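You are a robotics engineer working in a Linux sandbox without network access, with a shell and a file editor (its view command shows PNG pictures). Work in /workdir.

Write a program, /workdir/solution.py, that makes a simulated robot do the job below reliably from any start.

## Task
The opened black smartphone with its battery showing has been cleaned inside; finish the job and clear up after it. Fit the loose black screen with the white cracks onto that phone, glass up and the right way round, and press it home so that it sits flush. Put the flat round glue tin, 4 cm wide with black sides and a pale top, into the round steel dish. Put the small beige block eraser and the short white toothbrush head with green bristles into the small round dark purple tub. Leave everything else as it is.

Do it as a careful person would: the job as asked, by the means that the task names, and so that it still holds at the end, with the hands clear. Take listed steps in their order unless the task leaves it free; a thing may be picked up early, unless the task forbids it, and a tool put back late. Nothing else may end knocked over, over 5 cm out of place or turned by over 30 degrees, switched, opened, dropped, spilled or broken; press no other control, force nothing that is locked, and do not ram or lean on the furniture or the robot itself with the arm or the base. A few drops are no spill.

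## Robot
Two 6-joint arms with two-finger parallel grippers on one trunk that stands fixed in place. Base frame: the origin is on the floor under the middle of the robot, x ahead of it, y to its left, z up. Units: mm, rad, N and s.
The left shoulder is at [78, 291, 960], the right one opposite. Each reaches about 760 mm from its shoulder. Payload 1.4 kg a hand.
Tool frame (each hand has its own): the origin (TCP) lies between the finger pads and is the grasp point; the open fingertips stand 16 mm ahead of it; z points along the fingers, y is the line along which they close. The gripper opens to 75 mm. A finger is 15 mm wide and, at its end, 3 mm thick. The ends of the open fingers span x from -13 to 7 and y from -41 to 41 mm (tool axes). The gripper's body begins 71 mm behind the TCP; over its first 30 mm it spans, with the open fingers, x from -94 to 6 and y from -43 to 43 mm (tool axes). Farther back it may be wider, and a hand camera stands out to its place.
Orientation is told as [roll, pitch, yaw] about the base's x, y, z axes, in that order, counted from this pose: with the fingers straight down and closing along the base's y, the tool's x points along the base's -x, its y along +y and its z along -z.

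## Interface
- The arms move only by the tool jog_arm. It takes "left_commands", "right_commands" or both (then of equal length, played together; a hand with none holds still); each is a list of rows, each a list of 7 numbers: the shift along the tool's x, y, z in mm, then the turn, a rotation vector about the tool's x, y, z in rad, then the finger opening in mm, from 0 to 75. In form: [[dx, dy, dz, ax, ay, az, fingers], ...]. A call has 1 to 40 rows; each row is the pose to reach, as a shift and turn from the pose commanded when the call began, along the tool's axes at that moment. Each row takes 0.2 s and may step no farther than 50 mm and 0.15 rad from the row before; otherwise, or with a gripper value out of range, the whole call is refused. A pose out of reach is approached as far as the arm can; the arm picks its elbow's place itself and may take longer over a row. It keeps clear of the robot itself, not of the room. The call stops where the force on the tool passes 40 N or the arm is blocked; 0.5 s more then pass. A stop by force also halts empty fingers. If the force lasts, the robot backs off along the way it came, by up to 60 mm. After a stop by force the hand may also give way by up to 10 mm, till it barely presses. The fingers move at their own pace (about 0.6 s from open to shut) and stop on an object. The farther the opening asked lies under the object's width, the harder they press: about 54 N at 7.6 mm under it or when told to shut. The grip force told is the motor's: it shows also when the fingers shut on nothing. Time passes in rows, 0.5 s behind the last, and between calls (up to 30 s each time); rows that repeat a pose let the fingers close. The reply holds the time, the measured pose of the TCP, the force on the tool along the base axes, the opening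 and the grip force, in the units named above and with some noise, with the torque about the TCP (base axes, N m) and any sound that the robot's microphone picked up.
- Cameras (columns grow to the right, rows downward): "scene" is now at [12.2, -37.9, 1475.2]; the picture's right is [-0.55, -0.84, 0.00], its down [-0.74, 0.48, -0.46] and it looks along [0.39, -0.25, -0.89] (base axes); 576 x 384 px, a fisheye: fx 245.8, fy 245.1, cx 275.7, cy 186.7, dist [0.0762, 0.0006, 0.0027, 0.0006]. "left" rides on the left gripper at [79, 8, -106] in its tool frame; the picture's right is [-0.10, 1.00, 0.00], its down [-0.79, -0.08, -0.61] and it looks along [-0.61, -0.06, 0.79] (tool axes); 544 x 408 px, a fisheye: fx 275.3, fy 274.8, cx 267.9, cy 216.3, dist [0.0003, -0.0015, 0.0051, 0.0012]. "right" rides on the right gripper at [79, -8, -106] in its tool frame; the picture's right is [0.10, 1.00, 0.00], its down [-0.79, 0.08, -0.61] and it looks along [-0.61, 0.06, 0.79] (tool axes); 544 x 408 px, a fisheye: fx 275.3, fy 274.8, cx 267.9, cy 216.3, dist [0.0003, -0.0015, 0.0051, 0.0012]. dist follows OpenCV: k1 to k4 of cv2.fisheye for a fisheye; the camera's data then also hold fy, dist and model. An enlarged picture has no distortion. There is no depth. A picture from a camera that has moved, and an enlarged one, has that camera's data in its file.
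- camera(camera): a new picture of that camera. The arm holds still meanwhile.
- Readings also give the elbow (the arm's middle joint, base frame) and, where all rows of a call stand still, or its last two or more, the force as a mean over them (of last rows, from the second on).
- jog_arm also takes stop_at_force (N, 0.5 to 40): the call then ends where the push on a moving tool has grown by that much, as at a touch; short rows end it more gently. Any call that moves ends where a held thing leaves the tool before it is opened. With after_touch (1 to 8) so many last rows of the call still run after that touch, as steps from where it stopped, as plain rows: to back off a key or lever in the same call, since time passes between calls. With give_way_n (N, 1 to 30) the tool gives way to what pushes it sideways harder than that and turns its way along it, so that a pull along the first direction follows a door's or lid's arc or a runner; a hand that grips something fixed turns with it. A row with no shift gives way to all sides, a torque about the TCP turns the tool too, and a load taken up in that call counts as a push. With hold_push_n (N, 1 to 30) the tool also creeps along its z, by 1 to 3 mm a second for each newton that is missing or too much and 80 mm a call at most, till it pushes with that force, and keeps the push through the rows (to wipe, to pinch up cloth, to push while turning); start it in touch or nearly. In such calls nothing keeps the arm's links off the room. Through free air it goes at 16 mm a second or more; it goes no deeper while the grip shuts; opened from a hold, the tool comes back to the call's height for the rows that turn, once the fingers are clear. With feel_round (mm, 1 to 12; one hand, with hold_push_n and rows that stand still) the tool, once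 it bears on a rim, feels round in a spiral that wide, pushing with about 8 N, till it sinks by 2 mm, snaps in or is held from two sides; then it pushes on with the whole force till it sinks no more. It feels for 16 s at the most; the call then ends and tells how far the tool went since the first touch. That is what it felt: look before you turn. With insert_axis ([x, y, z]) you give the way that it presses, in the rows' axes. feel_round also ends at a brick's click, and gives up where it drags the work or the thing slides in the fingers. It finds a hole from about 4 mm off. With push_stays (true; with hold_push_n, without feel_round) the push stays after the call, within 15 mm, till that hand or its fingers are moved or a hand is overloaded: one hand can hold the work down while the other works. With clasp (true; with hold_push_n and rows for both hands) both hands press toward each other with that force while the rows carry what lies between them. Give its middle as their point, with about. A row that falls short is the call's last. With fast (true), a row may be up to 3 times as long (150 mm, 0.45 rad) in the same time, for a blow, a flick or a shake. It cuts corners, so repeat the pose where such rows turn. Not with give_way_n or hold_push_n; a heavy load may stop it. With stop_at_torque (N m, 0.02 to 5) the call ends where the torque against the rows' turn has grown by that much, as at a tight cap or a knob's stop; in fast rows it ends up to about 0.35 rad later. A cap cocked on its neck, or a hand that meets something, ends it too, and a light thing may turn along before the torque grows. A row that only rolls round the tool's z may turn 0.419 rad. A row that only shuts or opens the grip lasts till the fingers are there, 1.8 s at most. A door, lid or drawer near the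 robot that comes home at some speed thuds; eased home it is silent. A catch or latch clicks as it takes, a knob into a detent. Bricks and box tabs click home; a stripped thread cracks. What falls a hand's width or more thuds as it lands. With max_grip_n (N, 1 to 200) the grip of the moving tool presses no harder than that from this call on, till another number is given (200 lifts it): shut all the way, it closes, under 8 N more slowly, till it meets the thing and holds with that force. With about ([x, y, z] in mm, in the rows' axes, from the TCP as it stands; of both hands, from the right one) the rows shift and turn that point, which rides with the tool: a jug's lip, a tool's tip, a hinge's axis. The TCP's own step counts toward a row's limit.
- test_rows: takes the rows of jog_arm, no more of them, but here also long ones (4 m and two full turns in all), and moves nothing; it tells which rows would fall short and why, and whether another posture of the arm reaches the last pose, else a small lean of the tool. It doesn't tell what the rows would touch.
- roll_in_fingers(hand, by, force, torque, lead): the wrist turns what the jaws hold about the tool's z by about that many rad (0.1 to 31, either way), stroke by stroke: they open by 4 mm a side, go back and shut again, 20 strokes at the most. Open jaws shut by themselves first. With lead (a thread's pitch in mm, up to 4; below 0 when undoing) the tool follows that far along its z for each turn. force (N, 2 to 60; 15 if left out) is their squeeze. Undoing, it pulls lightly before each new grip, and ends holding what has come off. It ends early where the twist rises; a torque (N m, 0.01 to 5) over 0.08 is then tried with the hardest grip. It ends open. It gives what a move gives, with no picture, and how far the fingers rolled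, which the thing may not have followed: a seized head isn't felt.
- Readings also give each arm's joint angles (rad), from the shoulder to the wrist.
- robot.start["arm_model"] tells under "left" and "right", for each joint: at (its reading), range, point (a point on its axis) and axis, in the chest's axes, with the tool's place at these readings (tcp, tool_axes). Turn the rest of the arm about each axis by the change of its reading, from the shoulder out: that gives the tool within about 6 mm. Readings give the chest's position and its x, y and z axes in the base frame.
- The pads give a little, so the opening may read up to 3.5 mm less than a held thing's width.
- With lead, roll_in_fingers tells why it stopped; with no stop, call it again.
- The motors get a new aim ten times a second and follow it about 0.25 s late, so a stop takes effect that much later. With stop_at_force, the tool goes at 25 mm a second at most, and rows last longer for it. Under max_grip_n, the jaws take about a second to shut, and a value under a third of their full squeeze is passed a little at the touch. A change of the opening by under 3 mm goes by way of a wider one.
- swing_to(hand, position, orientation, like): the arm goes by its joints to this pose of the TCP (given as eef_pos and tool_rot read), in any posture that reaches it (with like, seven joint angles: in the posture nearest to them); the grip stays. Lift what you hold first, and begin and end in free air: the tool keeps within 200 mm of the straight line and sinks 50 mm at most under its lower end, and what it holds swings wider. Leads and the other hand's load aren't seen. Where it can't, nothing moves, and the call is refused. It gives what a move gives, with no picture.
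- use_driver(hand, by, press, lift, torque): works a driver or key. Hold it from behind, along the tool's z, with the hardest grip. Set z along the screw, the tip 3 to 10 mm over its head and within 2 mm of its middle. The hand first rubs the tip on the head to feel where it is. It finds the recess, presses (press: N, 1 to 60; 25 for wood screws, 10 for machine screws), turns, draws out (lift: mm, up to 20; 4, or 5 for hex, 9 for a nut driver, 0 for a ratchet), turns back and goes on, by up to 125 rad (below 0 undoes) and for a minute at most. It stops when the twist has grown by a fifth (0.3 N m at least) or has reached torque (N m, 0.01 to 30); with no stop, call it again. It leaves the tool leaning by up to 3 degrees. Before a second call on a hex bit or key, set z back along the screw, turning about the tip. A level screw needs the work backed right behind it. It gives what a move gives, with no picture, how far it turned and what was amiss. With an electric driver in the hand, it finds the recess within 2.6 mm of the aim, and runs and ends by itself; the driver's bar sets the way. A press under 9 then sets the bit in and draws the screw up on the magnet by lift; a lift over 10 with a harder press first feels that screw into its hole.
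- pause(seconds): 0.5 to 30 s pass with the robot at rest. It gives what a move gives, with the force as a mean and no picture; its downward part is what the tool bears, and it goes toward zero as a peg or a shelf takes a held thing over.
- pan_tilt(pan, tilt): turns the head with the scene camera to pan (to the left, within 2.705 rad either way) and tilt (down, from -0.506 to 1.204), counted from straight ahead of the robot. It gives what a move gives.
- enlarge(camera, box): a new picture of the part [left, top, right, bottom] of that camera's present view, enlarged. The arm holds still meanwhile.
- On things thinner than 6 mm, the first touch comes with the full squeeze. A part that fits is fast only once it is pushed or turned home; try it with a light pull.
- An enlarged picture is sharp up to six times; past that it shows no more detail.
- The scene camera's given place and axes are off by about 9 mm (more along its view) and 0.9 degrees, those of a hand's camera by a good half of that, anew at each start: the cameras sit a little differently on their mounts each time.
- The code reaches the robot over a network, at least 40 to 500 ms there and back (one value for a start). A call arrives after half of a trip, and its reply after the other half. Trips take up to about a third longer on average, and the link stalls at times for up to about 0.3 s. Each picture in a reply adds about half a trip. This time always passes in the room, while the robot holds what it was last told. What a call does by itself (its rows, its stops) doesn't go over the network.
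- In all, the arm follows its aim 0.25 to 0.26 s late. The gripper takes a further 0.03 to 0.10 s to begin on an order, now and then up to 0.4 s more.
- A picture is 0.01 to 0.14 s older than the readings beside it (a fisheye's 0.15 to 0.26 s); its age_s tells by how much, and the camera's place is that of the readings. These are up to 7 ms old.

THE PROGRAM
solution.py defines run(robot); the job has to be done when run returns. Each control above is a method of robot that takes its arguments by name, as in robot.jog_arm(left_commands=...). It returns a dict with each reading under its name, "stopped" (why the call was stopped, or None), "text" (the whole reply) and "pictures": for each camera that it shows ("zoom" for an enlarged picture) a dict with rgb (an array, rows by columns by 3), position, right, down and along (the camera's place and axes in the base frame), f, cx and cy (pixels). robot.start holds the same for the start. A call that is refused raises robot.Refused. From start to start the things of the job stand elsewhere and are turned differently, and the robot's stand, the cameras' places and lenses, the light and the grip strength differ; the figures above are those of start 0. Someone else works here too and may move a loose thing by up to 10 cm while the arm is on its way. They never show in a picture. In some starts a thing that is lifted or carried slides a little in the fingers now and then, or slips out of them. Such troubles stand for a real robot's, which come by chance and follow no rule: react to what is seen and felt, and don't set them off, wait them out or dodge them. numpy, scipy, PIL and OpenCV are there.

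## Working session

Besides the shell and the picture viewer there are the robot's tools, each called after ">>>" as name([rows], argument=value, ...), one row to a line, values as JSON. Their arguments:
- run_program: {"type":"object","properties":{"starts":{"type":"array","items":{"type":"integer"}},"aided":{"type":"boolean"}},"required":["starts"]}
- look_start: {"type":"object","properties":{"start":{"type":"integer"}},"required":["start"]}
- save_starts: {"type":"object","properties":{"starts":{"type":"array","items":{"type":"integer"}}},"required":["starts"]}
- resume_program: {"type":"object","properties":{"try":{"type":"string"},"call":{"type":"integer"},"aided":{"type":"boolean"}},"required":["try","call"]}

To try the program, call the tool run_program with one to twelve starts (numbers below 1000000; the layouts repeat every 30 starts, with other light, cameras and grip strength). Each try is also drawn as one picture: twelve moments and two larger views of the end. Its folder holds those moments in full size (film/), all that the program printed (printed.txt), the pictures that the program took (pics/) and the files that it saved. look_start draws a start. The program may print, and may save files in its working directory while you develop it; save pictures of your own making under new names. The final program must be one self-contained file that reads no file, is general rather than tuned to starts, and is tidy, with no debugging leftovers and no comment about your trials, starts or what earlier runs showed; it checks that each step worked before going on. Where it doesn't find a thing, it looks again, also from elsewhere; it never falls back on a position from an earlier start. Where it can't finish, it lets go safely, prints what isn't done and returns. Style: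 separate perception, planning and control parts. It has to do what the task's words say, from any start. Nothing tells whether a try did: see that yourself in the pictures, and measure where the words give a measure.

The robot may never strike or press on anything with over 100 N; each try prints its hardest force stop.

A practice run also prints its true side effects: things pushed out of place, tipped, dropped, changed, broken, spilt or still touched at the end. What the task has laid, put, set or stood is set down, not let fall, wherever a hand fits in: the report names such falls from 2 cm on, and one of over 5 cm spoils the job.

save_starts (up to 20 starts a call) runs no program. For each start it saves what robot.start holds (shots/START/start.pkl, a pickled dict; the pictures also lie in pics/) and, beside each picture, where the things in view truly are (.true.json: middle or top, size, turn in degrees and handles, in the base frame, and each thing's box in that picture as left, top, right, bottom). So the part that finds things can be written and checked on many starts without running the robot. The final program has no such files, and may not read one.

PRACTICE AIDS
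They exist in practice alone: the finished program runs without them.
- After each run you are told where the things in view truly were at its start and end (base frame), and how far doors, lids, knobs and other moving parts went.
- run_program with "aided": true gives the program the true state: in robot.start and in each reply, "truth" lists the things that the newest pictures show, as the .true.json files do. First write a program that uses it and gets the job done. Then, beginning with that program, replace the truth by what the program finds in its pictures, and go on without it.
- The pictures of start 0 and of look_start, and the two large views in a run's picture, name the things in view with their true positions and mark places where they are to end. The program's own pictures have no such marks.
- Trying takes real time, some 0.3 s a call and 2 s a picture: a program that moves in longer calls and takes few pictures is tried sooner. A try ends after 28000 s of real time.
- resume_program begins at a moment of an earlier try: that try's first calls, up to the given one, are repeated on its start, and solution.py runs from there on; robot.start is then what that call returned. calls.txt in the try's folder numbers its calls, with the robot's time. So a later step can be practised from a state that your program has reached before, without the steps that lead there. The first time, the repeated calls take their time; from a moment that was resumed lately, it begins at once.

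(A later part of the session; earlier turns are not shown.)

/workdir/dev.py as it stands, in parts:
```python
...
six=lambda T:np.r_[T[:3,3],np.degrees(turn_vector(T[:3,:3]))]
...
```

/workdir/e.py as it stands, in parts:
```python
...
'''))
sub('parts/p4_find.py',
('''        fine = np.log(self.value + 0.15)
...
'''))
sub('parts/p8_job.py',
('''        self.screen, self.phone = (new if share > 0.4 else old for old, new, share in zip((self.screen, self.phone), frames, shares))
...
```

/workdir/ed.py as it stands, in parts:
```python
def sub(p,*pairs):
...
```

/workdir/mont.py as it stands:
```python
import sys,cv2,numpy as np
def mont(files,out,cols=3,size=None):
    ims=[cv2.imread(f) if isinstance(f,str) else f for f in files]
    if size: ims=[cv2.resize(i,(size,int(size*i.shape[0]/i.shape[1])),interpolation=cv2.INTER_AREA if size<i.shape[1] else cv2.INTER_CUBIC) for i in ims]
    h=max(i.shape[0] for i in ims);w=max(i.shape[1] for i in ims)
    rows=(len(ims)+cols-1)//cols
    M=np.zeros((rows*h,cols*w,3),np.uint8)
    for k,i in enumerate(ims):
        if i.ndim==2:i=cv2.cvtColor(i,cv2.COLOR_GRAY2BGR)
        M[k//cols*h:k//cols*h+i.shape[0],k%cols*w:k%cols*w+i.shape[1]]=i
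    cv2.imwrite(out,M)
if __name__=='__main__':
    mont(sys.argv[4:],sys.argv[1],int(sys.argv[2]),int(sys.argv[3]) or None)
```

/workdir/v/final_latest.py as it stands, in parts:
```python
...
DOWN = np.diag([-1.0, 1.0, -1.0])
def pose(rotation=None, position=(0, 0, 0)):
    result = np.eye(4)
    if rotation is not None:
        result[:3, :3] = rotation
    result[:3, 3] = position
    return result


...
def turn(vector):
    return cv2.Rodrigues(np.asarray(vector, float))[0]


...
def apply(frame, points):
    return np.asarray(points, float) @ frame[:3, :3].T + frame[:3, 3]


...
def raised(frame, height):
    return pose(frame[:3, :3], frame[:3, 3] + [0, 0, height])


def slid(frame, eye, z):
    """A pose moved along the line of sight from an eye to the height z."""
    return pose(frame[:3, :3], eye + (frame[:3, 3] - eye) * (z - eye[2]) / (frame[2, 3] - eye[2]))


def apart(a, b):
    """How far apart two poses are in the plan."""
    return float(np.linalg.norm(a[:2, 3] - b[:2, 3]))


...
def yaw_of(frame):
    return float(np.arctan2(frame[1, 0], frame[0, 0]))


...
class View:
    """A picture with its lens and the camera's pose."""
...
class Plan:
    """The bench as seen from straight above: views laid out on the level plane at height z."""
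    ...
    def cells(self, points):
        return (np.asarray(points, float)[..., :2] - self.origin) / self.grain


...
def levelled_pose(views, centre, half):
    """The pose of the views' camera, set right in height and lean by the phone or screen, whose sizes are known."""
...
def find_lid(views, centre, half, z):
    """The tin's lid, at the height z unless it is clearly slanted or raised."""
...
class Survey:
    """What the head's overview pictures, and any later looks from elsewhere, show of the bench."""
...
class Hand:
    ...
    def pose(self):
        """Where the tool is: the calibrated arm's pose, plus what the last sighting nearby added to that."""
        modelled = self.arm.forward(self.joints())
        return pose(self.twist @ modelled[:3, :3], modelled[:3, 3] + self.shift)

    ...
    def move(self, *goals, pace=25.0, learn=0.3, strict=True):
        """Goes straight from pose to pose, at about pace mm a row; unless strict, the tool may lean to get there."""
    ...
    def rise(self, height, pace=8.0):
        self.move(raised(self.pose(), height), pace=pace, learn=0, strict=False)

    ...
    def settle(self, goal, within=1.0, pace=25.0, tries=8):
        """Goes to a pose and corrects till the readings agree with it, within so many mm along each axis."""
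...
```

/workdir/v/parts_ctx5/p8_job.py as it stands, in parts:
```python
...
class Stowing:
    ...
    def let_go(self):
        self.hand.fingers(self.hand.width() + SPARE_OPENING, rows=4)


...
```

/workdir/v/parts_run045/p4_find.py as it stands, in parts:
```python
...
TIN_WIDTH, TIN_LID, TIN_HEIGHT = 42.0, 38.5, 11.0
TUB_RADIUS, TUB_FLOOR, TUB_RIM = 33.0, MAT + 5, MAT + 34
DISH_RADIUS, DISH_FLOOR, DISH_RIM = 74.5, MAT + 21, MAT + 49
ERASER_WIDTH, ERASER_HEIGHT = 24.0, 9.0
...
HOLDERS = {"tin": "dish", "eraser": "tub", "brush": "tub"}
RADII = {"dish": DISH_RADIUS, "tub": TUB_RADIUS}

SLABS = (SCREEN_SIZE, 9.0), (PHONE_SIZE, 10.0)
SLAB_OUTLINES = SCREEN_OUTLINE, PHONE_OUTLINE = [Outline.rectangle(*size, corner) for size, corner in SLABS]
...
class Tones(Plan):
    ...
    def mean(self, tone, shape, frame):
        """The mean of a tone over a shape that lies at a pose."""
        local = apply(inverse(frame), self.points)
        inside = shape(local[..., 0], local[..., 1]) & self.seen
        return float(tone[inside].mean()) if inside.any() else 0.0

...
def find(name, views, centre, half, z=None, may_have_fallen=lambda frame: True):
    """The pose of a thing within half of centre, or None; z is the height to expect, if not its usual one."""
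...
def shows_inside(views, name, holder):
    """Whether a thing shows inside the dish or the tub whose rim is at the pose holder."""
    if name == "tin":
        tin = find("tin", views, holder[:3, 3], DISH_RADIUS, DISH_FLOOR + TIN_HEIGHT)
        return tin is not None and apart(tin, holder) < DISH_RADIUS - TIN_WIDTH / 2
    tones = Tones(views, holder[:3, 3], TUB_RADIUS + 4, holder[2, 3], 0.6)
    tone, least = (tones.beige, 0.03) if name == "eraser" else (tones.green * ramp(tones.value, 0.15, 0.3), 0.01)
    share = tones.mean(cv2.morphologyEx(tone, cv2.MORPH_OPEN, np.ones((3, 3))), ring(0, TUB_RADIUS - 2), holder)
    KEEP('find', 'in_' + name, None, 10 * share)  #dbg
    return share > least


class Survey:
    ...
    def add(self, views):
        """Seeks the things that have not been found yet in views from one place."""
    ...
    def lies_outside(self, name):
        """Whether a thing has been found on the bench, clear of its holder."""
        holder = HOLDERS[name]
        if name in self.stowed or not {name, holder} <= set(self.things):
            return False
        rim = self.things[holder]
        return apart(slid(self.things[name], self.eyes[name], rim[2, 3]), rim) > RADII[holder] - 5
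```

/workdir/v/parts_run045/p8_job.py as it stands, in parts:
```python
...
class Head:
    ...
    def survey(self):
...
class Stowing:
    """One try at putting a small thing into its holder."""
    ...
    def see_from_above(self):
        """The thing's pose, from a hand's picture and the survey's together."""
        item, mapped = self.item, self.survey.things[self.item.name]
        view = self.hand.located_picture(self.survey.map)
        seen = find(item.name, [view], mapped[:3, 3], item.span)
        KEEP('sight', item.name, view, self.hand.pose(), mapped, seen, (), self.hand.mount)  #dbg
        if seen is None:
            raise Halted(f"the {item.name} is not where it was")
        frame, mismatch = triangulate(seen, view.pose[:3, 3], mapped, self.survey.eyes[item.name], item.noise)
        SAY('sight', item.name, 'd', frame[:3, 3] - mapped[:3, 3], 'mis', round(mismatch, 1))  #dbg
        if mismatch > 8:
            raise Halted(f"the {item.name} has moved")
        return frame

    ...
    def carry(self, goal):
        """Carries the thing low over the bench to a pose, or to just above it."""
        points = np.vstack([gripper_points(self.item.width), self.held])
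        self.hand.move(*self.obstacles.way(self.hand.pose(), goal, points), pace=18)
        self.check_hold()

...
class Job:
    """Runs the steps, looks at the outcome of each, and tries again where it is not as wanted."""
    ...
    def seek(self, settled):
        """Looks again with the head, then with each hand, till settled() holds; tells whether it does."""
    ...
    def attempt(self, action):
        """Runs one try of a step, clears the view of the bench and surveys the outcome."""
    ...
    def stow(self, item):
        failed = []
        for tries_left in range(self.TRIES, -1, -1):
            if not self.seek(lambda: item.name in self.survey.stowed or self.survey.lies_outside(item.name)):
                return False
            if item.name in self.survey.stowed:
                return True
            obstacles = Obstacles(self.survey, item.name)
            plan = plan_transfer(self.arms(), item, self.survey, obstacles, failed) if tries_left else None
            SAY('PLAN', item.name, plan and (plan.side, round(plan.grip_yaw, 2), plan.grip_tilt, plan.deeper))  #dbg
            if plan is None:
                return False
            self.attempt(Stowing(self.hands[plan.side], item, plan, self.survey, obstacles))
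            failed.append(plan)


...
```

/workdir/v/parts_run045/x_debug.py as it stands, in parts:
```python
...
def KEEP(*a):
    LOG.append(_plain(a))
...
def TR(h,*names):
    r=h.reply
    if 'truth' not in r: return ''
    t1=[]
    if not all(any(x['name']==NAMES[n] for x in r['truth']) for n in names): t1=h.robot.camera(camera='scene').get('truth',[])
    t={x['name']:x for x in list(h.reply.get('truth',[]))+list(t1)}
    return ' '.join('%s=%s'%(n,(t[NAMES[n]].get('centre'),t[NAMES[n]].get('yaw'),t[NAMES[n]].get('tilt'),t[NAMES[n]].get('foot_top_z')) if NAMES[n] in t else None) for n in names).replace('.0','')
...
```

View /workdir/v/m.png

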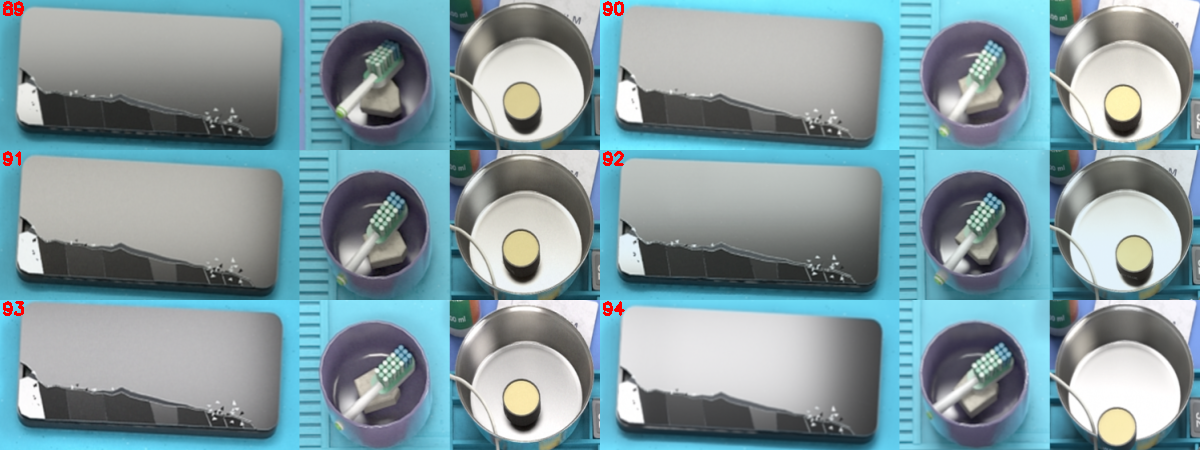

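View /workdir/runs/047_start94/film.png

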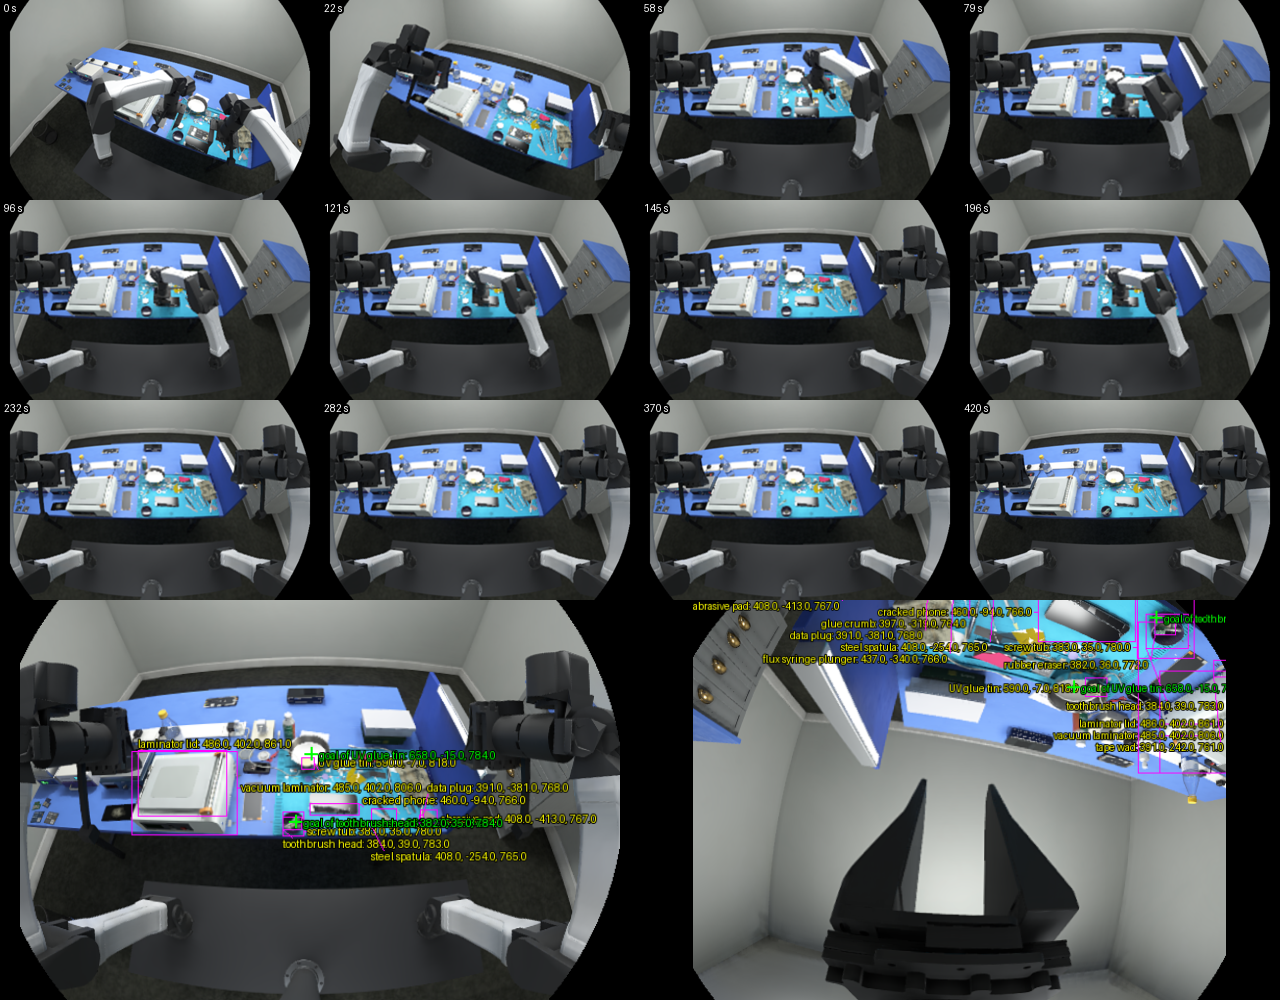

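```bash
cd /workdir; cat x_drop.py; cat x_look.py; cat t13.py | head -40; cat brief.sh
```

```text
_carry=Stowing.carry;_dropped=set()
DROP=('tin','eraser','brush')
def _carry2(self,goal):
    n=self.item.name
    if n not in DROP or n in _dropped: return _carry(self,goal)
    _dropped.add(n)
    rng=np.random.default_rng(int(abs(self.hand.robot.start['left_eef_pos'][0]*1000+self.hand.robot.start['right_eef_pos'][1]*77))+len(n))
    way=self.obstacles.way(self.hand.pose(),goal,np.vstack([gripper_points(self.item.width),self.held]))
    k=max(2,int(len(way)*rng.uniform(0.2,0.85)))
    self.hand.move(*way[:k],pace=18)
    SAY('DROP',n,apply(self.hand.pose(),self.held).mean(0))
    self.hand.fingers(self.item.width+9,rows=4)
    self.hand.fingers(0,rows=4)
    SAY('LANDED',TR(self.hand,n))
    raise Halted('dropped '+n)
Stowing.carry=_carry2

def run(robot):
    hands={s:Hand(robot,s) for s in ('left','right')}
    for h in hands.values(): h.get_ready()
    robot.pan_tilt(pan=0.0,tilt=1.0)
    out=[]
    for side,sg in (('left',1),('right',-1)):
        h=hands[side]
        for k,(yaw,tilt) in enumerate(((-1.2,0.7),(-0.3,0.1),(-1.2,0.0),(0.5,0.6))):
            g=pose(pointing(yaw*sg,tilt),(430,40*sg,930))
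            (h.move if k else h.reach_out)(g)
            wide=View(robot.camera(camera='scene')['pictures']['scene'])
            box=box_round(wide,apply(h.pose(),[(0,0,16),(200,0,-200),(0,0,-250),(200,0,-50),(-90,0,-100)]),10)
            v=View(robot.enlarge(camera='scene',box=box)['pictures']['zoom'])
            KEEP('look',side,v,h.reading())
        h.withdraw()
    DUMP()
from dev import *
import json,re,os
from PIL import Image
def raw_tiles(run):
    fs=sorted(glob.glob(run+'/pics/*_scene.json'))
    n=int(os.path.basename(fs[1])[:3])
    zs=[f for f in sorted(glob.glob(run+'/pics/*_zoom.json')) if int(os.path.basename(f)[:3])>n][:6]
    def V(f):
        d=json.load(open(f));d['rgb']=np.array(Image.open(f[:-5]+'.png').convert('RGB'));return View(d)
    wide=V(fs[1]);vs=[V(f) for f in zs]
    for v in vs: v.pose=wide.pose
    return wide,vs
if __name__=='__main__':
    ims=[]
    for run in sys.argv[1:]:
        wide,vs=raw_tiles('runs/'+run)
        KEPT.clear()
        s=find_slabs(vs,Survey.CENTRE,Survey.HALF,12)
        print(run,{k:six(F).round(1) for k,F in s.items()},[k for k in KEPT if k[0]=='slab'])
        v=vs[1];im=None
        for k,F in s.items():
            im=draw(v,apply(F,far_sides(PHONE_OUTLINE if k=='phone' else SCREEN_OUTLINE,F,vs).points),im,k=2)
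        ims.append(im)
    mont(ims,'v/m.png',2)
#!/bin/bash
# brief.sh run-number: condensed trace
for r in /workdir/runs/$1_start*; do echo "== ${r##*/}"; grep -E '^(calib|HALTED|!!|closing|width|pressed|lowered|close: )' $r/say.txt | grep -v 'held thing left.*\[' | sed -E 's/ (phone|tin|eraser|brush|tub|dish|screen)=.*//; s/\[ +/[/g; s/ +/ /g; s/(calib [0-9.]+).*/\1/; s/(lowered \[[^]]*\]).*/\1/; s/(pressed [0-9]).*/\1/; s/!! [0-9.]+ None//' | cut -c1-70 | tr '\n' '|'; echo; done
```

```bash
cd /workdir; cat > t22.py <<'E'
import json
from dev import *
def SAY(*a): pass
def surveys(d):
    fs=sorted(glob.glob(d+'/pics/*_zoom.png'))
    def load(fs):
        vs=[]
        for f in fs:
            j=json.load(open(f[:-4]+'.json'));j['rgb']=cv2.imread(f)[...,::-1].copy();vs.append(View(j))
        return vs
    heads=[f for f in fs if json.load(open(f[:-4]+'.json'))['position'][2]>1400]
    first=load(heads[:6]);P=levelled_pose(first,Survey.CENTRE,Survey.HALF)
    for i in range(0,len(heads),6):
        vs=load(heads[i:i+6])
        for v in vs: v.pose=P
        yield vs
if __name__=='__main__':
    S=list(surveys('/workdir/runs/047_start94'))
    vs=S[-1];s=Survey(vs)
    for n,F in s.things.items(): print(n,six(F))
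    print(s.stowed,vs[0].pose[:3,3])
    dish=s.things['dish']
    for z in (795,823):
        F,sc=find_lid(vs,dish[:3,3],75,z);print(six(F),sc,apart(F,dish))
    p=Plan(vs,dish[:3,3],100,dish[2,3],0.3);im=np.clip(p.rgb,0,255)[...,::-1].astype(np.uint8).copy()
    c=p.cells(dish[:3,3])
    for r in (74.5,): cv2.circle(im,(int(c[0]),int(c[1])),int(r/.3),(0,0,255),1)
    cv2.imwrite('v/m.png',im.transpose(1,0,2)[::-1,::-1])
E
python3 t22.py
```

```text
changed 0.0
screen [455.506 -86.225 772.      0.037  -0.005  86.921]
tin [625.389   0.213 774.      0.      0.      0.   ]
brush [385.5  49.9 766.5   0.    0.  -54. ]
tub [377.344  42.181 797.      0.      0.      0.   ]
dish [651.  -7. 812.   0.   0.   0.]
{'brush', 'eraser', 'tin'} [  31.309   -2.457 1484.21 ]
[608.039   1.074 795.      0.      0.      0.   ] 0.7884208559989929 43.7126518076622
[584.602   0.974 823.      0.      0.      0.   ] 0.7949168086051941 66.87553077752202
```

View /workdir/v/m.png

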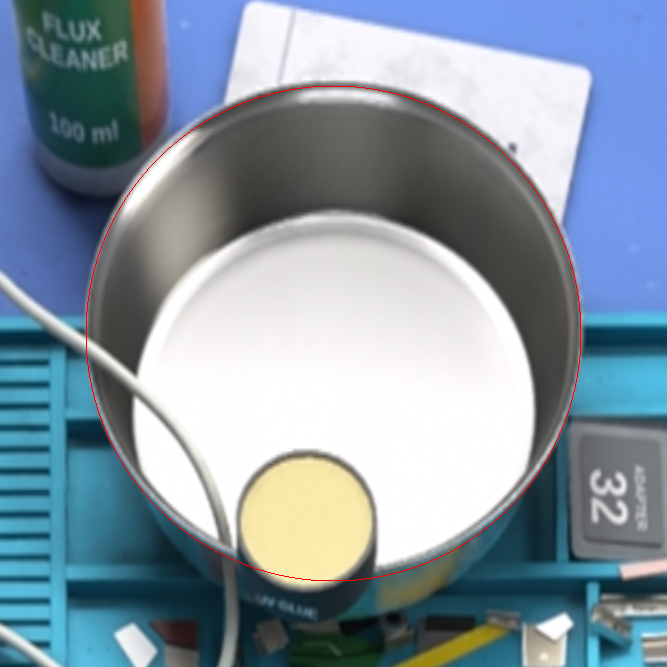

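```bash
cd /workdir; mkdir -p v/parts_run047; cp parts/p* v/parts_run047/; python3 - <<'E'
from ed import sub
sub('parts/p4_find.py',
('''        tin = find("tin", views, holder[:3, 3], DISH_RADIUS, DISH_FLOOR + TIN_HEIGHT)
        return tin is not None and apart(tin, holder) < DISH_RADIUS - TIN_WIDTH / 2
''','''        tin = find("tin", views, holder[:3, 3], DISH_RADIUS + 15, DISH_FLOOR + TIN_HEIGHT)
        return tin is not None and apart(slid(tin, views[0].pose[:3, 3], holder[2, 3]), holder) < DISH_RADIUS - 5
'''),
('''        return apart(slid(self.things[name], self.eyes[name], rim[2, 3]), rim) > RADII[holder] - 5
''','''        return apart(slid(self.things[name], self.eyes[name], rim[2, 3]), rim) > RADII[holder] - 5

    def perch(self, name):
        """The pose on its holder's rim at which a thing would look as it does and keep its balance, or None."""
        if name not in BLOCKS or name not in self.things:
            return None
        (width, height), rim = BLOCKS[name], self.things[HOLDERS[name]]
        frame = slid(self.things[name], self.eyes[name], rim[2, 3] + height)
        return frame if -width / 4 - 1 < apart(frame, rim) - RADII[HOLDERS[name]] < 3 else None
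'''),
('''RADII = {"dish": DISH_RADIUS, "tub": TUB_RADIUS}
''','''RADII = {"dish": DISH_RADIUS, "tub": TUB_RADIUS}
BLOCKS = {"tin": (TIN_WIDTH, TIN_HEIGHT), "eraser": (ERASER_WIDTH, ERASER_HEIGHT)}
'''))
sub('parts/p8_job.py',
('''        seen = find(item.name, [view], mapped[:3, 3], item.span)
        KEEP('sight\'''','''        height = mapped[2, 3] if item.name in self.survey.stowed else None
        seen = find(item.name, [view], mapped[:3, 3], item.span, height)
        KEEP('sight\''''),
('''        failed = []
        for tries_left in range(self.TRIES, -1, -1):
            if not self.seek(lambda: item.name in self.survey.stowed or self.survey.lies_outside(item.name)):
                return False
            if item.name in self.survey.stowed:
                return True
''','''        """Puts a thing away. One that shows in its holder may be balanced on the rim, and is sought there first."""
        failed, rim_is_clear = [], False
        for tries_left in range(self.TRIES, -1, -1):
            if not self.seek(lambda: item.name in self.survey.stowed or self.survey.lies_outside(item.name)):
                return False
            seems_stowed = item.name in self.survey.stowed
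            if seems_stowed:
                perch = self.survey.perch(item.name)
                SAY('perch', perch is not None and perch[:3, 3])  #dbg
                if perch is None or rim_is_clear:
                    return True
                self.survey.things[item.name] = perch
'''),
('''            self.attempt(Stowing(self.hands[plan.side], item, plan, self.survey, obstacles))
            failed.append(plan)
''','''            stowing = Stowing(self.hands[plan.side], item, plan, self.survey, obstacles)
            self.attempt(stowing)
            failed.append(plan)
            rim_is_clear = seems_stowed and stowing.held is None
'''))
E
cat > x_rim.py <<'E'

# practice harness: the first put of the tin and the eraser ends on the rim (even starts) or at the near wall (odd)
_put=Stowing.put;_done=set()
Job.fit_screen=lambda self: True
def _put2(self):
    n=self.item.name
    if n=='brush' or n in _done: return _put(self)
    _done.add(n)
    hand,item=self.hand,self.item
    holder=self.survey.things[item.holder]
    rng=np.random.default_rng(int(abs(hand.robot.start['left_eef_pos'][0]*1000+hand.robot.start['right_eef_pos'][1]*77))+len(n))
    goal=holder@self.plan.release
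    # keep the grip's tilt, so that the thing stays level
    goal[:3,:3]=turn([0,0,yaw_of(goal@pose(DOWN))-yaw_of(self.taken_at@pose(DOWN))])@self.taken_at[:3,:3]
    pts=apply(goal,self.held);mid=pts.mean(0)
    a=np.pi+rng.uniform(-0.7,0.7) if n=='tin' else rng.uniform(-1.5,1.5)+np.pi*rng.integers(2)
    r={'tin':RIM_TIN,'eraser':RIM_ERASER}[n]
    goal[:3,3]+=np.r_[holder[:2,3]+r*np.array([np.cos(a),np.sin(a)])-mid[:2],holder[2,3]-pts[:,2].min()]
    self.carry(raised(goal,14))
    hand.settle(raised(goal,6),0.7,pace=6)
    hand.move(raised(goal,-1),pace=3,learn=0)
    SAY('RIM',n,round(a,2),apply(hand.pose(),self.held).mean(0),holder[:3,3],TR(hand,n,item.holder))
    hand.let_go();hand.rise(20,pace=4)
    SAY('LANDED',TR(hand,n,item.holder))
Stowing.put=_put2
RIM_TIN,RIM_ERASER=69.5,30.5
E
./mk.sh x_rim.py
```

```text
(no output)
```

>>> run_program(starts=[4,5,2,0], aided=true)

```text
start 4: the program ran to its end; ended at 294 s after 126 calls; force stops 0; side effects: none; picture: runs/048_start4/film.png
truly, at the start (base frame, mm): cracked phone middle [459.0, -94.0, 766.0], turned -93.0 degrees; UV glue tin middle [465.0, 45.0, 768.0], turned -90.0 degrees; screw dish top [658.0, -15.0, 784.0], turned -90.0 degrees; rubber eraser middle [581.0, -105.0, 773.0], turned -90.0 degrees; screw tub middle [383.0, 35.0, 780.0], turned -91.0 degrees; toothbrush head middle [523.0, 44.0, 769.0], turned -43.0 degrees; cracked screen middle [383.0, -90.0, 765.0], turned -92.0 degrees; steel spatula middle [408.0, -254.0, 765.0], turned 54.0 degrees; phone battery middle [458.0, -104.0, 766.0], turned -93.0 degrees; black tweezers arm middle [446.0, -249.0, 767.0], turned to 3.0 degrees (shut 3.0, open 0.0); black tweezers middle [453.0, -245.0, 764.0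], turned 29.0 degrees; glue crumb middle [397.0, -319.0, 764.0], turned -90.0 degrees; glue syringe plunger middle [467.0, -258.0, 766.0], slid to 0.0 (shut 0.0, open 19.0); tape wad middle [391.0, 242.0, 761.0], turned -90.0 degrees; glue syringe middle [499.0, -239.0, 766.0], turned -150.0 degrees; flux syringe plunger middle [437.0, -340.0, 766.0], slid to 0.0 (shut 0.0, open 19.0)
truly, at the end (base frame, mm): cracked phone middle [459.0, -94.0, 766.0], turned -93.0 degrees; UV glue tin middle [636.0, -26.0, 790.0], turned -116.0 degrees; screw dish top [658.0, -15.0, 784.0], turned -90.0 degrees; rubber eraser middle [378.0, 32.0, 772.0], turned 30.0 degrees; screw tub middle [383.0, 36.0, 780.0], turned -91.0 degrees; toothbrush head middle [386.0, 39.0, 786.0], turned -39.0 degrees; laminator lid middle [486.0, 402.0, 861.0], turned to -0.0 degrees (shut 0.0, open 100.0); vacuum laminator middle [485.0, 402.0, 806.0], turned -90.0 degrees; glue crumb middle [397.0, -319.0, 764.0], turned -90.0 degrees; tape wad middle [391.0, 242.0, 761.0], turned -90.0 degrees; data plug middle [391.0, -381.0, 768.0], turned 165.0 degrees; contact strip middle [388.0, 229.0, 760.0], turned -90.0 degrees; steel spatula middle [408.0, -254.0, 765.0], turned 54.0 degrees; contact strip middle [394.0, 227.0, 760.0], turned -90.0 degrees; flux syringe plunger middle [437.0, -340.0, 766.0], slid to 0.0 (shut 0.0, open 19.0); abrasive pad middle [408.0, -413.0, 767.0], turned -91.0 degrees
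truly, parts that move: black tweezers arm turns from 3 (shut) to 0 (open) degrees: 3 at the start, 3 to 3 on the way, 3 at the end; glue syringe plunger slides from 0 (shut) to 19 (open) mm: 0 at the start, 0 to 0 on the way, 0 at the end; flux syringe plunger slides from 0 (shut) to 19 (open) mm: 0 at the start, 0 to 0 on the way, 0 at the end; laminator power switch turns from -12 (shut) to 12 (open) degrees: -12 at the start, -12 to -12 on the way, -12 at the end; laminator lid turns from 0 (shut) to 100 (open) degrees: -0 at the start, -0 to -0 on the way, -0 at the end; laminator start button slides from 0 (shut) to 2 (open) mm: -0 at the start, -0 to -0 on the way, -0 at the end; three key slides from 0 (shut) to 1 (open) mm: -0 at the start, -0 to -0 on the way, -0 at the end; six key slides from 0 (shut) to 1 (open) mm: -0 at the start, -0 to -0 on the way, -0 at the end
Starting over: out of reach
The job is done.

start 5: the program ran to its end; ended at 449 s after 199 calls; force stops 0; side effects: none; picture: runs/048_start5/film.png
truly, at the start (base frame, mm): cracked phone middle [459.0, 6.0, 766.0], turned -93.0 degrees; UV glue tin middle [465.0, 145.0, 768.0], turned -90.0 degrees; screw dish top [658.0, 85.0, 784.0], turned -90.0 degrees; rubber eraser middle [581.0, -5.0, 773.0], turned -90.0 degrees; screw tub middle [390.0, 135.0, 779.0], turned 178.0 degrees; toothbrush head middle [523.0, 144.0, 769.0], turned -43.0 degrees; cracked screen middle [383.0, 10.0, 765.0], turned -92.0 degrees; steel spatula middle [408.0, -154.0, 765.0], turned 54.0 degrees; black tweezers arm middle [446.0, -149.0, 767.0], turned to 3.0 degrees (shut 3.0, open 0.0); glue crumb middle [397.0, -219.0, 764.0], turned -90.0 degrees; black tweezers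 middle [453.0, -145.0, 764.0], turned 29.0 degrees; phone battery middle [458.0, -4.0, 766.0], turned -93.0 degrees; tape wad middle [391.0, 342.0, 761.0], turned -90.0 degrees; glue syringe plunger middle [467.0, -158.0, 766.0], slid to 0.0 (shut 0.0, open 19.0); backlight panel middle [476.0, 275.0, 761.0], turned -177.0 degrees; flux syringe plunger middle [437.0, -240.0, 766.0], slid to 0.0 (shut 0.0, open 19.0)
truly, at the end (base frame, mm): cracked phone middle [459.0, 6.0, 766.0], turned -93.0 degrees; UV glue tin middle [640.0, 87.0, 790.0], turned -130.0 degrees; screw dish top [658.0, 85.0, 784.0], turned -90.0 degrees; rubber eraser middle [403.0, 139.0, 771.0], turned 90.0 degrees; screw tub middle [390.0, 135.0, 779.0], turned 178.0 degrees; toothbrush head middle [376.0, 135.0, 773.0], turned -62.0 degrees; data plug middle [391.0, -281.0, 768.0], turned 165.0 degrees; abrasive pad middle [408.0, -313.0, 767.0], turned -91.0 degrees; laminator lid middle [486.0, 502.0, 861.0], turned to -0.0 degrees (shut 0.0, open 100.0); glue crumb middle [397.0, -219.0, 764.0], turned -90.0 degrees; contact strip middle [388.0, 329.0, 760.0], turned -90.0 degrees; contact strip middle [394.0, 327.0, 760.0], turned -90.0 degrees; tape wad middle [391.0, 342.0, 761.0], turned -90.0 degrees; flux syringe plunger middle [437.0, -240.0, 766.0], slid to 0.0 (shut 0.0, open 19.0); steel tweezers arm middle [463.0, -258.0, 767.0], turned to 3.0 degrees (shut 3.0, open 0.0); steel tweezers middle [469.0, -256.0, 764.0], turned 16.0 degrees
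truly, parts that move: black tweezers arm turns from 3 (shut) to 0 (open) degrees: 3 at the start, 3 to 3 on the way, 3 at the end; glue syringe plunger slides from 0 (shut) to 19 (open) mm: 0 at the start, 0 to 0 on the way, 0 at the end; flux syringe plunger slides from 0 (shut) to 19 (open) mm: 0 at the start, 0 to 0 on the way, 0 at the end; laminator power switch turns from -12 (shut) to 12 (open) degrees: -12 at the start, -12 to -12 on the way, -12 at the end; laminator lid turns from 0 (shut) to 100 (open) degrees: -0 at the start, -0 to -0 on the way, -0 at the end; laminator start button slides from 0 (shut) to 2 (open) mm: -0 at the start, -0 to -0 on the way, -0 at the end; steel tweezers arm turns from 3 (shut) to 0 (open) degrees: 3 at the start, 3 to 3 on the way, 3 at the end
Starting over: something is in the way
Starting over: stopped in row 13 (left hand): the held thing left the tool; the commanded pose is now the measured one
Starting over: the fingers missed the tin
Starting over: stopped in row 9 (left hand): the held thing left the tool; the commanded pose is now the measured one
Starting over: stopped in row 11 (left hand): the held thing left the tool; the commanded pose is now the measured one
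The job is done.

start 2: the program ran to its end; ended at 306 s after 149 calls; force stops 0; side effects: none; picture: runs/048_start2/film.png
truly, at the start (base frame, mm): cracked phone middle [409.0, -44.0, 766.0], turned -93.0 degrees; UV glue tin middle [415.0, 95.0, 768.0], turned -90.0 degrees; screw dish top [608.0, 35.0, 784.0], turned -90.0 degrees; rubber eraser middle [531.0, -55.0, 773.0], turned -90.0 degrees; screw tub middle [339.0, 86.0, 780.0], turned -176.0 degrees; toothbrush head middle [473.0, 94.0, 769.0], turned -43.0 degrees; tape wad middle [341.0, 292.0, 761.0], turned -90.0 degrees; backlight panel middle [426.0, 225.0, 761.0], turned -177.0 degrees; cracked screen middle [333.0, -40.0, 765.0], turned -92.0 degrees; charging port flex middle [484.0, 116.0, 766.0], turned -118.0 degrees; steel spatula middle [358.0, -204.0, 765.0], turned 54.0 degrees; phone battery middle [408.0, -54.0, 766.0], turned -93.0 degrees; laminator power switch middle [297.0, 425.0, 809.0], turned to -12.0 degrees (shut -12.0, open 12.0); black tweezers arm middle [396.0, -199.0, 767.0], turned to 3.0 degrees (shut 3.0, open 0.0); black tweezers middle [403.0, -195.0, 764.0], turned 29.0 degrees; glue syringe plunger middle [417.0, -208.0, 766.0], slid to 0.0 (shut 0.0, open 19.0)
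truly, at the end (base frame, mm): cracked phone middle [409.0, -44.0, 766.0], turned -93.0 degrees; UV glue tin middle [591.0, 26.0, 790.0], turned -156.0 degrees; screw dish top [608.0, 35.0, 784.0], turned -90.0 degrees; rubber eraser middle [349.0, 84.0, 772.0], turned 103.0 degrees; screw tub middle [339.0, 86.0, 780.0], turned -176.0 degrees; toothbrush head middle [335.0, 90.0, 783.0], turned -37.0 degrees; laminator lid middle [436.0, 452.0, 861.0], turned to -0.0 degrees (shut 0.0, open 100.0); data plug middle [341.0, -331.0, 768.0], turned 165.0 degrees; glue crumb middle [347.0, -269.0, 764.0], turned -90.0 degrees; abrasive pad middle [358.0, -363.0, 767.0], turned -91.0 degrees; flux syringe plunger middle [387.0, -290.0, 766.0], slid to 0.0 (shut 0.0, open 19.0); tape wad middle [341.0, 292.0, 761.0], turned -90.0 degrees; contact strip middle [338.0, 279.0, 760.0], turned -90.0 degrees; steel tweezers arm middle [413.0, -308.0, 767.0], turned to 3.0 degrees (shut 3.0, open 0.0); contact strip middle [344.0, 277.0, 760.0], turned -90.0 degrees; steel spatula middle [358.0, -204.0, 765.0], turned 54.0 degrees
truly, parts that move: laminator power switch turns from -12 (shut) to 12 (open) degrees: -12 at the start, -12 to -12 on the way, -12 at the end; black tweezers arm turns from 3 (shut) to 0 (open) degrees: 3 at the start, 3 to 3 on the way, 3 at the end; glue syringe plunger slides from 0 (shut) to 19 (open) mm: 0 at the start, 0 to 0 on the way, 0 at the end; flux syringe plunger slides from 0 (shut) to 19 (open) mm: 0 at the start, 0 to 0 on the way, 0 at the end; laminator lid turns from 0 (shut) to 100 (open) degrees: -0 at the start, -0 to -0 on the way, -0 at the end; laminator start button slides from 0 (shut) to 2 (open) mm: -0 at the start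, -0 to -0 on the way, -0 at the end; steel tweezers arm turns from 3 (shut) to 0 (open) degrees: 3 at the start, 3 to 3 on the way, 3 at the end
Starting over: the tin has moved
The job is done.

start 0: the program ran to its end; ended at 341 s after 139 calls; force stops 0; side effects: none; picture: runs/048_start0/film.png
truly, at the start (base frame, mm): cracked phone middle [459.0, -44.0, 766.0], turned -93.0 degrees; UV glue tin middle [465.0, 95.0, 768.0], turned -90.0 degrees; screw dish top [658.0, 35.0, 784.0], turned -90.0 degrees; rubber eraser middle [581.0, -55.0, 773.0], turned -90.0 degrees; screw tub middle [386.0, 94.0, 781.0], turned 5.0 degrees; toothbrush head middle [523.0, 94.0, 769.0], turned -43.0 degrees; tape wad middle [391.0, 292.0, 761.0], turned -90.0 degrees; abrasive pad middle [408.0, -363.0, 767.0], turned -91.0 degrees; data plug middle [391.0, -330.0, 768.0], turned 165.0 degrees; backlight panel middle [476.0, 225.0, 761.0], turned -177.0 degrees; glue crumb middle [397.0, -269.0, 764.0], turned -90.0 degrees; laminator power switch middle [347.0, 425.0, 809.0], turned to -12.0 degrees (shut -12.0, open 12.0); back film middle [469.0, -346.0, 766.0], turned -90.0 degrees; cracked screen middle [383.0, -40.0, 765.0], turned -92.0 degrees; flux syringe plunger middle [437.0, -290.0, 766.0], slid to 0.0 (shut 0.0, open 19.0); steel tweezers arm middle [463.0, -308.0, 767.0], turned to 3.0 degrees (shut 3.0, open 0.0)
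truly, at the end (base frame, mm): cracked phone middle [459.0, -44.0, 766.0], turned -93.0 degrees; UV glue tin middle [644.0, 41.0, 790.0], turned -130.0 degrees; screw dish top [658.0, 35.0, 784.0], turned -90.0 degrees; rubber eraser middle [392.0, 91.0, 773.0], turned 40.0 degrees; screw tub middle [386.0, 95.0, 781.0], turned 5.0 degrees; toothbrush head middle [381.0, 103.0, 783.0], turned -34.0 degrees; laminator lid middle [486.0, 452.0, 861.0], turned to -0.0 degrees (shut 0.0, open 100.0); tape wad middle [391.0, 292.0, 761.0], turned -90.0 degrees; contact strip middle [388.0, 279.0, 760.0], turned -90.0 degrees; contact strip middle [393.0, 277.0, 760.0], turned -90.0 degrees; data plug middle [391.0, -330.0, 768.0], turned 165.0 degrees; glue crumb middle [397.0, -269.0, 764.0], turned -90.0 degrees; abrasive pad middle [408.0, -363.0, 767.0], turned -91.0 degrees; flux syringe plunger middle [437.0, -290.0, 766.0], slid to 0.0 (shut 0.0, open 19.0); vacuum laminator middle [485.0, 452.0, 806.0], turned -90.0 degrees; steel spatula middle [408.0, -204.0, 765.0], turned 54.0 degrees
truly, parts that move: laminator power switch turns from -12 (shut) to 12 (open) degrees: -12 at the start, -12 to -12 on the way, -12 at the end; flux syringe plunger slides from 0 (shut) to 19 (open) mm: 0 at the start, 0 to 0 on the way, 0 at the end; steel tweezers arm turns from 3 (shut) to 0 (open) degrees: 3 at the start, 3 to 3 on the way, 3 at the end; laminator lid turns from 0 (shut) to 100 (open) degrees: -0 at the start, -0 to -0 on the way, -0 at the end; laminator start button slides from 0 (shut) to 2 (open) mm: -0 at the start, -0 to -0 on the way, -0 at the end; black tweezers arm turns from 3 (shut) to 0 (open) degrees: 3 at the start, 3 to 3 on the way, 3 at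 the end; glue syringe plunger slides from 0 (shut) to 19 (open) mm: 0 at the start, 0 to 0 on the way, 0 at the end
Starting over: the tin has moved
The job is done.
```

```bash
cd /workdir; for s in 4 5 2 0; do echo == $s; grep -E '^(PLAN|RIM|LANDED|perch|HALTED|sight|close|at grip|width|lowered|let go)' runs/048_start$s/say.txt | sed 's/np.float64//' | cut -c1-150; done
```

```text
== 4
PLAN tin ('right', (0.69), 0.35, 0)
sight tin d [-0.1  0.9  0.1] mis 1.1
close [1.3 0.6 0. ]
at grip [ 0.3  0.1 -0.8] toe [473.2  26.3 766.3] tin=([465, 45, 768], -90, 0, [763, 774])
width 40.7 tin=([465, 44, 769], -90, 0, [763, 774])
HALTED out of reach
PLAN tin ('right', (0.9), 0.5, 1)
sight tin d [-0.3  1.9  0.4] mis 2.4
close [0.7 1.3 0. ]
at grip [-0.7 -0.6  0.4] toe [472.7  25.7 765.9] tin=([464, 42, 768], -90, 0, [763, 774])
width 40.7 tin=([464, 42, 769], -90, 0, [763, 774])
lowered [-2.1 -0.  -1.7] [648.6 -39.9 798.7] low 787.3322131458193 tin=([637, -26, 798], -115, 17, [784, 812]) dish=([658, -15, 791], -90, 0, [770, 81
let go tin=([636, -26, 790], -116, 0, [784, 795]) dish=([658, -15, 791], -90, 0, [770, 812])
perch False
PLAN eraser ('right', (0.35), 0.6, 0)
sight eraser d [-3.7  0.9  4.8] mis 0.2
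close [0.3 1.8 0. ]
at grip [-0.5 -0.8 -0.8] toe [ 587.1 -123.1  772.7] eraser=([581, -105, 773], -90, 7, [767, 779])
width 23.8 eraser=([584, -104, 773], -63, 9, [767, 779])
RIM eraser 4.42 [380.7 -14.8 801.4] [389.9  15.  797. ] eraser=([375, 6, 802], -37, 8, [796, 808]) tub=([383, 36, 780], -91, 1, [763, 797])
LANDED eraser=([378, 32, 772], 30, 178, [768, 777]) tub=([383, 36, 780], -91, 2, [763, 797])
perch False
PLAN brush ('left', 0, 0.5, 0)
sight brush d [ 1.1 -1.2  0.5] mis 0.7
close [-1.   0.7  0. ]
at grip [ 1.1 -1.   0.3] toe [525.   27.1 762.6] brush=([523, 44, 769], -43, 0, [763, 776])
width 5.2 brush=([525, 45, 770], -42, 2, [763, 777])
lowered [-0.9 -0.2  0.7] [381.5  19.6 796.4] low 775.5983755434429 brush=([384, 37, 795], -39, 29, [774, 816]) tub=([383, 36, 780], -91, 2, [763, 797]
let go brush=([386, 39, 786], -39, 28, [766, 806]) tub=([383, 36, 780], -91, 2, [763, 797])
perch False
== 5
PLAN tin ('left', (0.83), 0.35, 0)
sight tin d [-0.2  0.5  0. ] mis 0.7
close [0.8 0.9 0. ]
at grip [0.2 0.6 0.9] toe [463.1 142.9 764.7] tin=([465, 145, 768], -90, 0, [763, 774])
width 40.7 tin=([465, 145, 769], -90, 0, [763, 774])
HALTED something is in the way
PLAN tin ('left', (0.84), 0.2, 1)
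sight tin d [-0.3  0.2  0. ] mis 0.4
close [0.4 0.7 0. ]
at grip [0.6 1.1 1.3] toe [460.5 145.2 764.1] tin=([464, 148, 768], -89, 0, [763, 774])
width 40.7 tin=([463, 148, 768], -89, 0, [763, 774])
HALTED stopped in row 13 (left hand): the held thing left the tool; the commanded pose is now the measured one
PLAN tin ('left', (0.65), 0.78, 0)
sight tin d [0.5 0.9 0.1] mis 1.3
close [0.6 0.6 0. ]
at grip [-5.5 -2.6 -0.7] toe [496.8 136.6 770.1] tin=([464, 146, 769], -95, 0, [763, 774])
width 0.0 tin=([465, 139, 768], -101, 0, [763, 774])
HALTED the fingers missed the tin
PLAN tin ('left', (0.24), 0.6, 1)
sight tin d [0.3 0.1 0. ] mis 0.4
close: not seen
at grip [0.  0.4 0.2] toe [452.1 146.6 765.3] tin=([454, 150, 768], -95, 0, [763, 774])
width 41.0 tin=([454, 150, 769], -95, 0, [763, 774])
HALTED stopped in row 9 (left hand): the held thing left the tool; the commanded pose is now the measured one
PLAN tin ('left', (0.24), 0.5, 1)
sight tin d [0.4 0.  0. ] mis 0.6
close: not seen
at grip [ 0.   0.2 -0.3] toe [450.  148.  765.8] tin=([451, 152, 770], -97, 3, [763, 776])
width 41.2 tin=([451, 152, 770], -97, 3, [763, 776])
lowered [-0.5  0.7  0.8] [640.8  84.2 796.5] low 785.1511973617539 tin=([640, 87, 796], -129, 18, [782, 810]) dish=([658, 85, 791], -90, 0, [770, 812]
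let go tin=([640, 87, 790], -130, 0, [784, 795]) dish=([658, 85, 791], -90, 0, [770, 812])
perch False
PLAN eraser ('left', (-0.53), 0.6, 0)
sight eraser d [-3.2 -0.1  3.9] mis 0.5
close [-0.2  1.5  0. ]
at grip [-0.4  0.5 -0.6] toe [573.9  -8.7 771.6] eraser=([581, -5, 773], -90, 7, [767, 779])
width 23.9 eraser=([583, -5, 773], -109, 5, [767, 778])
RIM eraser 1.11 [400.6 159.7 799.6] [386.8 130.9 797. ] eraser=([406, 163, 799], -105, 5, [794, 805]) tub=([390, 135, 779], 178, 0, [763, 795])
LANDED eraser=([403, 138, 771], 90, 180, [767, 776]) tub=([390, 135, 779], 178, 0, [763, 795])
perch False
PLAN brush ('left', 0, 0.5, 0)
sight brush d [ 0.9 -1.7  0.8] mis 0.8
close [-1.  -0.3  0. ]
at grip [-0.5  0.3 -0.2] toe [519.4 143.  764.2] brush=([526, 145, 769], -48, 0, [763, 776])
width 5.2 brush=([526, 146, 770], -47, 2, [763, 777])
HALTED stopped in row 11 (left hand): the held thing left the tool; the commanded pose is now the measured one
PLAN brush ('left', 0, 0.5, 0)
sight brush d [ 0.1 -0.8  1.1] mis 0.4
close [-0.3 -1.   0. ]
at grip [-0.1 -0.2  0.2] toe [458.7 150.7 763.9] brush=([465, 153, 770], -42, 2, [763, 778])
width 5.2 brush=([465, 152, 771], -42, 4, [763, 778])
lowered [-0.   0.1 -2. ] [382.  136.5 798.8] low 774.6169655387346 brush=([391, 135, 795], -49, 37, [771, 819]) tub=([390, 135, 779], 178, 0, [763, 79
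let go brush=([376, 135, 773], -62, 102, [765, 781]) tub=([390, 135, 779], 178, 0, [763, 795])
perch False
== 2
PLAN tin ('right', (0.85), 0.35, 0)
sight tin d [-0.1  1.   0.1] mis 1.2
close [ -2.4 -29.9   0. ]
HALTED the tin has moved
PLAN tin ('right', (1.42), 0.78, 0)
sight tin d [-0.7  0.9  0.3] mis 1.3
close [0.  1.5 0. ]
at grip [-1.3 -1.6 -0.3] toe [425.6  67.3 766.9] tin=([413, 65, 768], -91, 0, [763, 774])
width 40.6 tin=([413, 65, 769], -91, 0, [763, 774])
RIM tin 2.84 [556.2  54.2 819.7] [621.  33. 812.] tin=([541, 55, 818], -140, 1, [812, 824]) dish=None
LANDED tin=([542, 55, 818], -140, 0, [812, 823]) dish=None
perch [554.   53.5 823. ]
PLAN tin ('right', (0.85), 0.7, 0)
sight tin d [1.2 4.9 0.9] mis 6.7
close [0.6 1.6 0. ]
at grip [ 0.8 -0.5  0.9] toe [556.1  59.7 814.2] tin=([542, 55, 818], -140, 0, [812, 823])
width 40.8 tin=([541, 56, 818], -140, 0, [812, 824])
lowered [-2.2  0.5 -0.7] [610.   26.1 794.2] low 788.6295076309415 tin=([591, 26, 793], -156, 0, [788, 799]) dish=([608, 35, 791], -90, 0, [770, 812])
let go tin=([591, 26, 790], -156, 0, [784, 795]) dish=([608, 35, 791], -90, 0, [770, 812])
perch False
PLAN eraser ('right', (0.49), 0.5, 0)
sight eraser d [-3.4  0.5  5.1] mis 0.7
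close [-0.   0.5  0. ]
at grip [ 0.1 -0.4  0.5] toe [539.7 -57.  771.6] eraser=([531, -55, 773], -90, 7, [767, 779])
width 25.9 eraser=([531, -56, 773], -91, 7, [766, 779])
RIM eraser -0.99 [366.3  61.3 802. ] [348.9  85.8 797. ] eraser=([358, 60, 802], -63, 7, [796, 809]) tub=([339, 86, 780], -176, 1, [763, 797])
LANDED eraser=([349, 84, 772], 103, 179, [767, 777]) tub=([339, 86, 780], -176, 1, [763, 797])
perch False
PLAN brush ('left', 0, 0.5, 0)
sight brush d [ 1.  -1.5  0.9] mis 0.9
close [-1.  -1.5  0. ]
at grip [ 0.8  0.9 -0.8] toe [481.8  95.8 764.2] brush=([473, 94, 769], -43, 0, [763, 776])
width 5.3 brush=([476, 94, 769], -44, 1, [763, 776])
lowered [ 0.1  0.  -1. ] [340.1  91.2 801.4] low 780.1813481319244 brush=([337, 89, 800], -37, 29, [780, 821]) tub=([339, 86, 780], -176, 1, [763, 797
let go brush=([335, 90, 783], -37, 1, [776, 790]) tub=([339, 86, 780], -176, 1, [763, 797])
perch False
== 0
PLAN tin ('left', (0.74), 0.35, 0)
sight tin d [0.1 0.6 0. ] mis 0.7
close [ -5.3 -29.4   0. ]
HALTED the tin has moved
PLAN tin ('right', (1.33), 0.78, 0)
sight tin d [-0.6  0.6  0.2] mis 1.0
close [-0.3  0.9  0. ]
at grip [ 0.9 -0.6 -0.1] toe [451.2  72.4 765.1] tin=([460, 65, 768], -89, 0, [763, 774])
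width 40.8 tin=([459, 65, 769], -89, 0, [763, 774])
RIM tin 3.7 [590.9   5.7 818.6] [648.  42. 812.] tin=([596, -3, 818], -135, 1, [812, 824]) dish=None
LANDED tin=([596, -3, 818], -135, 0, [812, 823]) dish=None
perch [588.3   3.4 823. ]
PLAN tin ('left', (-0.5), 0.7, 0)
sight tin d [-0.4  0.1 -0. ] mis 0.6
close [0.2 0.7 0. ]
at grip [ 0.3  0.3 -0.3] toe [587.9   4.8 814.5] tin=([596, -3, 818], -135, 0, [812, 823])
width 40.8 tin=([598, -4, 818], -135, 1, [812, 824])
lowered [1.7 1.4 0.9] [634.6  49.3 792.1] low 786.5090464767242 tin=([644, 41, 792], -130, 1, [786, 797]) dish=([658, 35, 791], -90, 0, [770, 812])
let go tin=([644, 41, 790], -130, 0, [784, 795]) dish=([658, 35, 791], -90, 0, [770, 812])
perch False
PLAN eraser ('right', (0.44), 0.5, 0)
sight eraser d [-3.7  0.5  4.9] mis 0.5
close [-0.1 -0.1  0. ]
at grip [-1.1 -0.7  0.3] toe [570.4 -48.9 772.2] eraser=([581, -55, 773], -90, 7, [767, 779])
width 25.8 eraser=([583, -58, 772], -83, 6, [766, 779])
RIM eraser 1.22 [389.  132.8 802.9] [377.5 102.  797. ] eraser=([402, 123, 801], -58, 6, [795, 808]) tub=([386, 96, 781], 5, 1, [765, 798])
LANDED eraser=([393, 90, 773], 40, 178, [768, 778]) tub=([386, 95, 781], 5, 2, [763, 799])
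perch False
PLAN brush ('left', 0, 0.6, 0)
sight brush d [ 0.5 -1.6  1.5] mis 0.8
close [-0.3  0.2  0. ]
at grip [-0.3 -0.7  0. ] toe [511.1 102.5 764.6] brush=([523, 94, 769], -43, 0, [763, 776])
width 5.1 brush=([524, 94, 769], -43, 1, [763, 776])
lowered [-0.1  0.1 -0.9] [368.6 106.2 801.8] low 780.7710783456013 brush=([385, 98, 799], -31, 29, [778, 820]) tub=([386, 95, 781], 5, 2, [763, 799])
let go brush=([381, 103, 783], -34, 7, [773, 794]) tub=([386, 95, 781], 5, 2, [763, 799])
perch False
```

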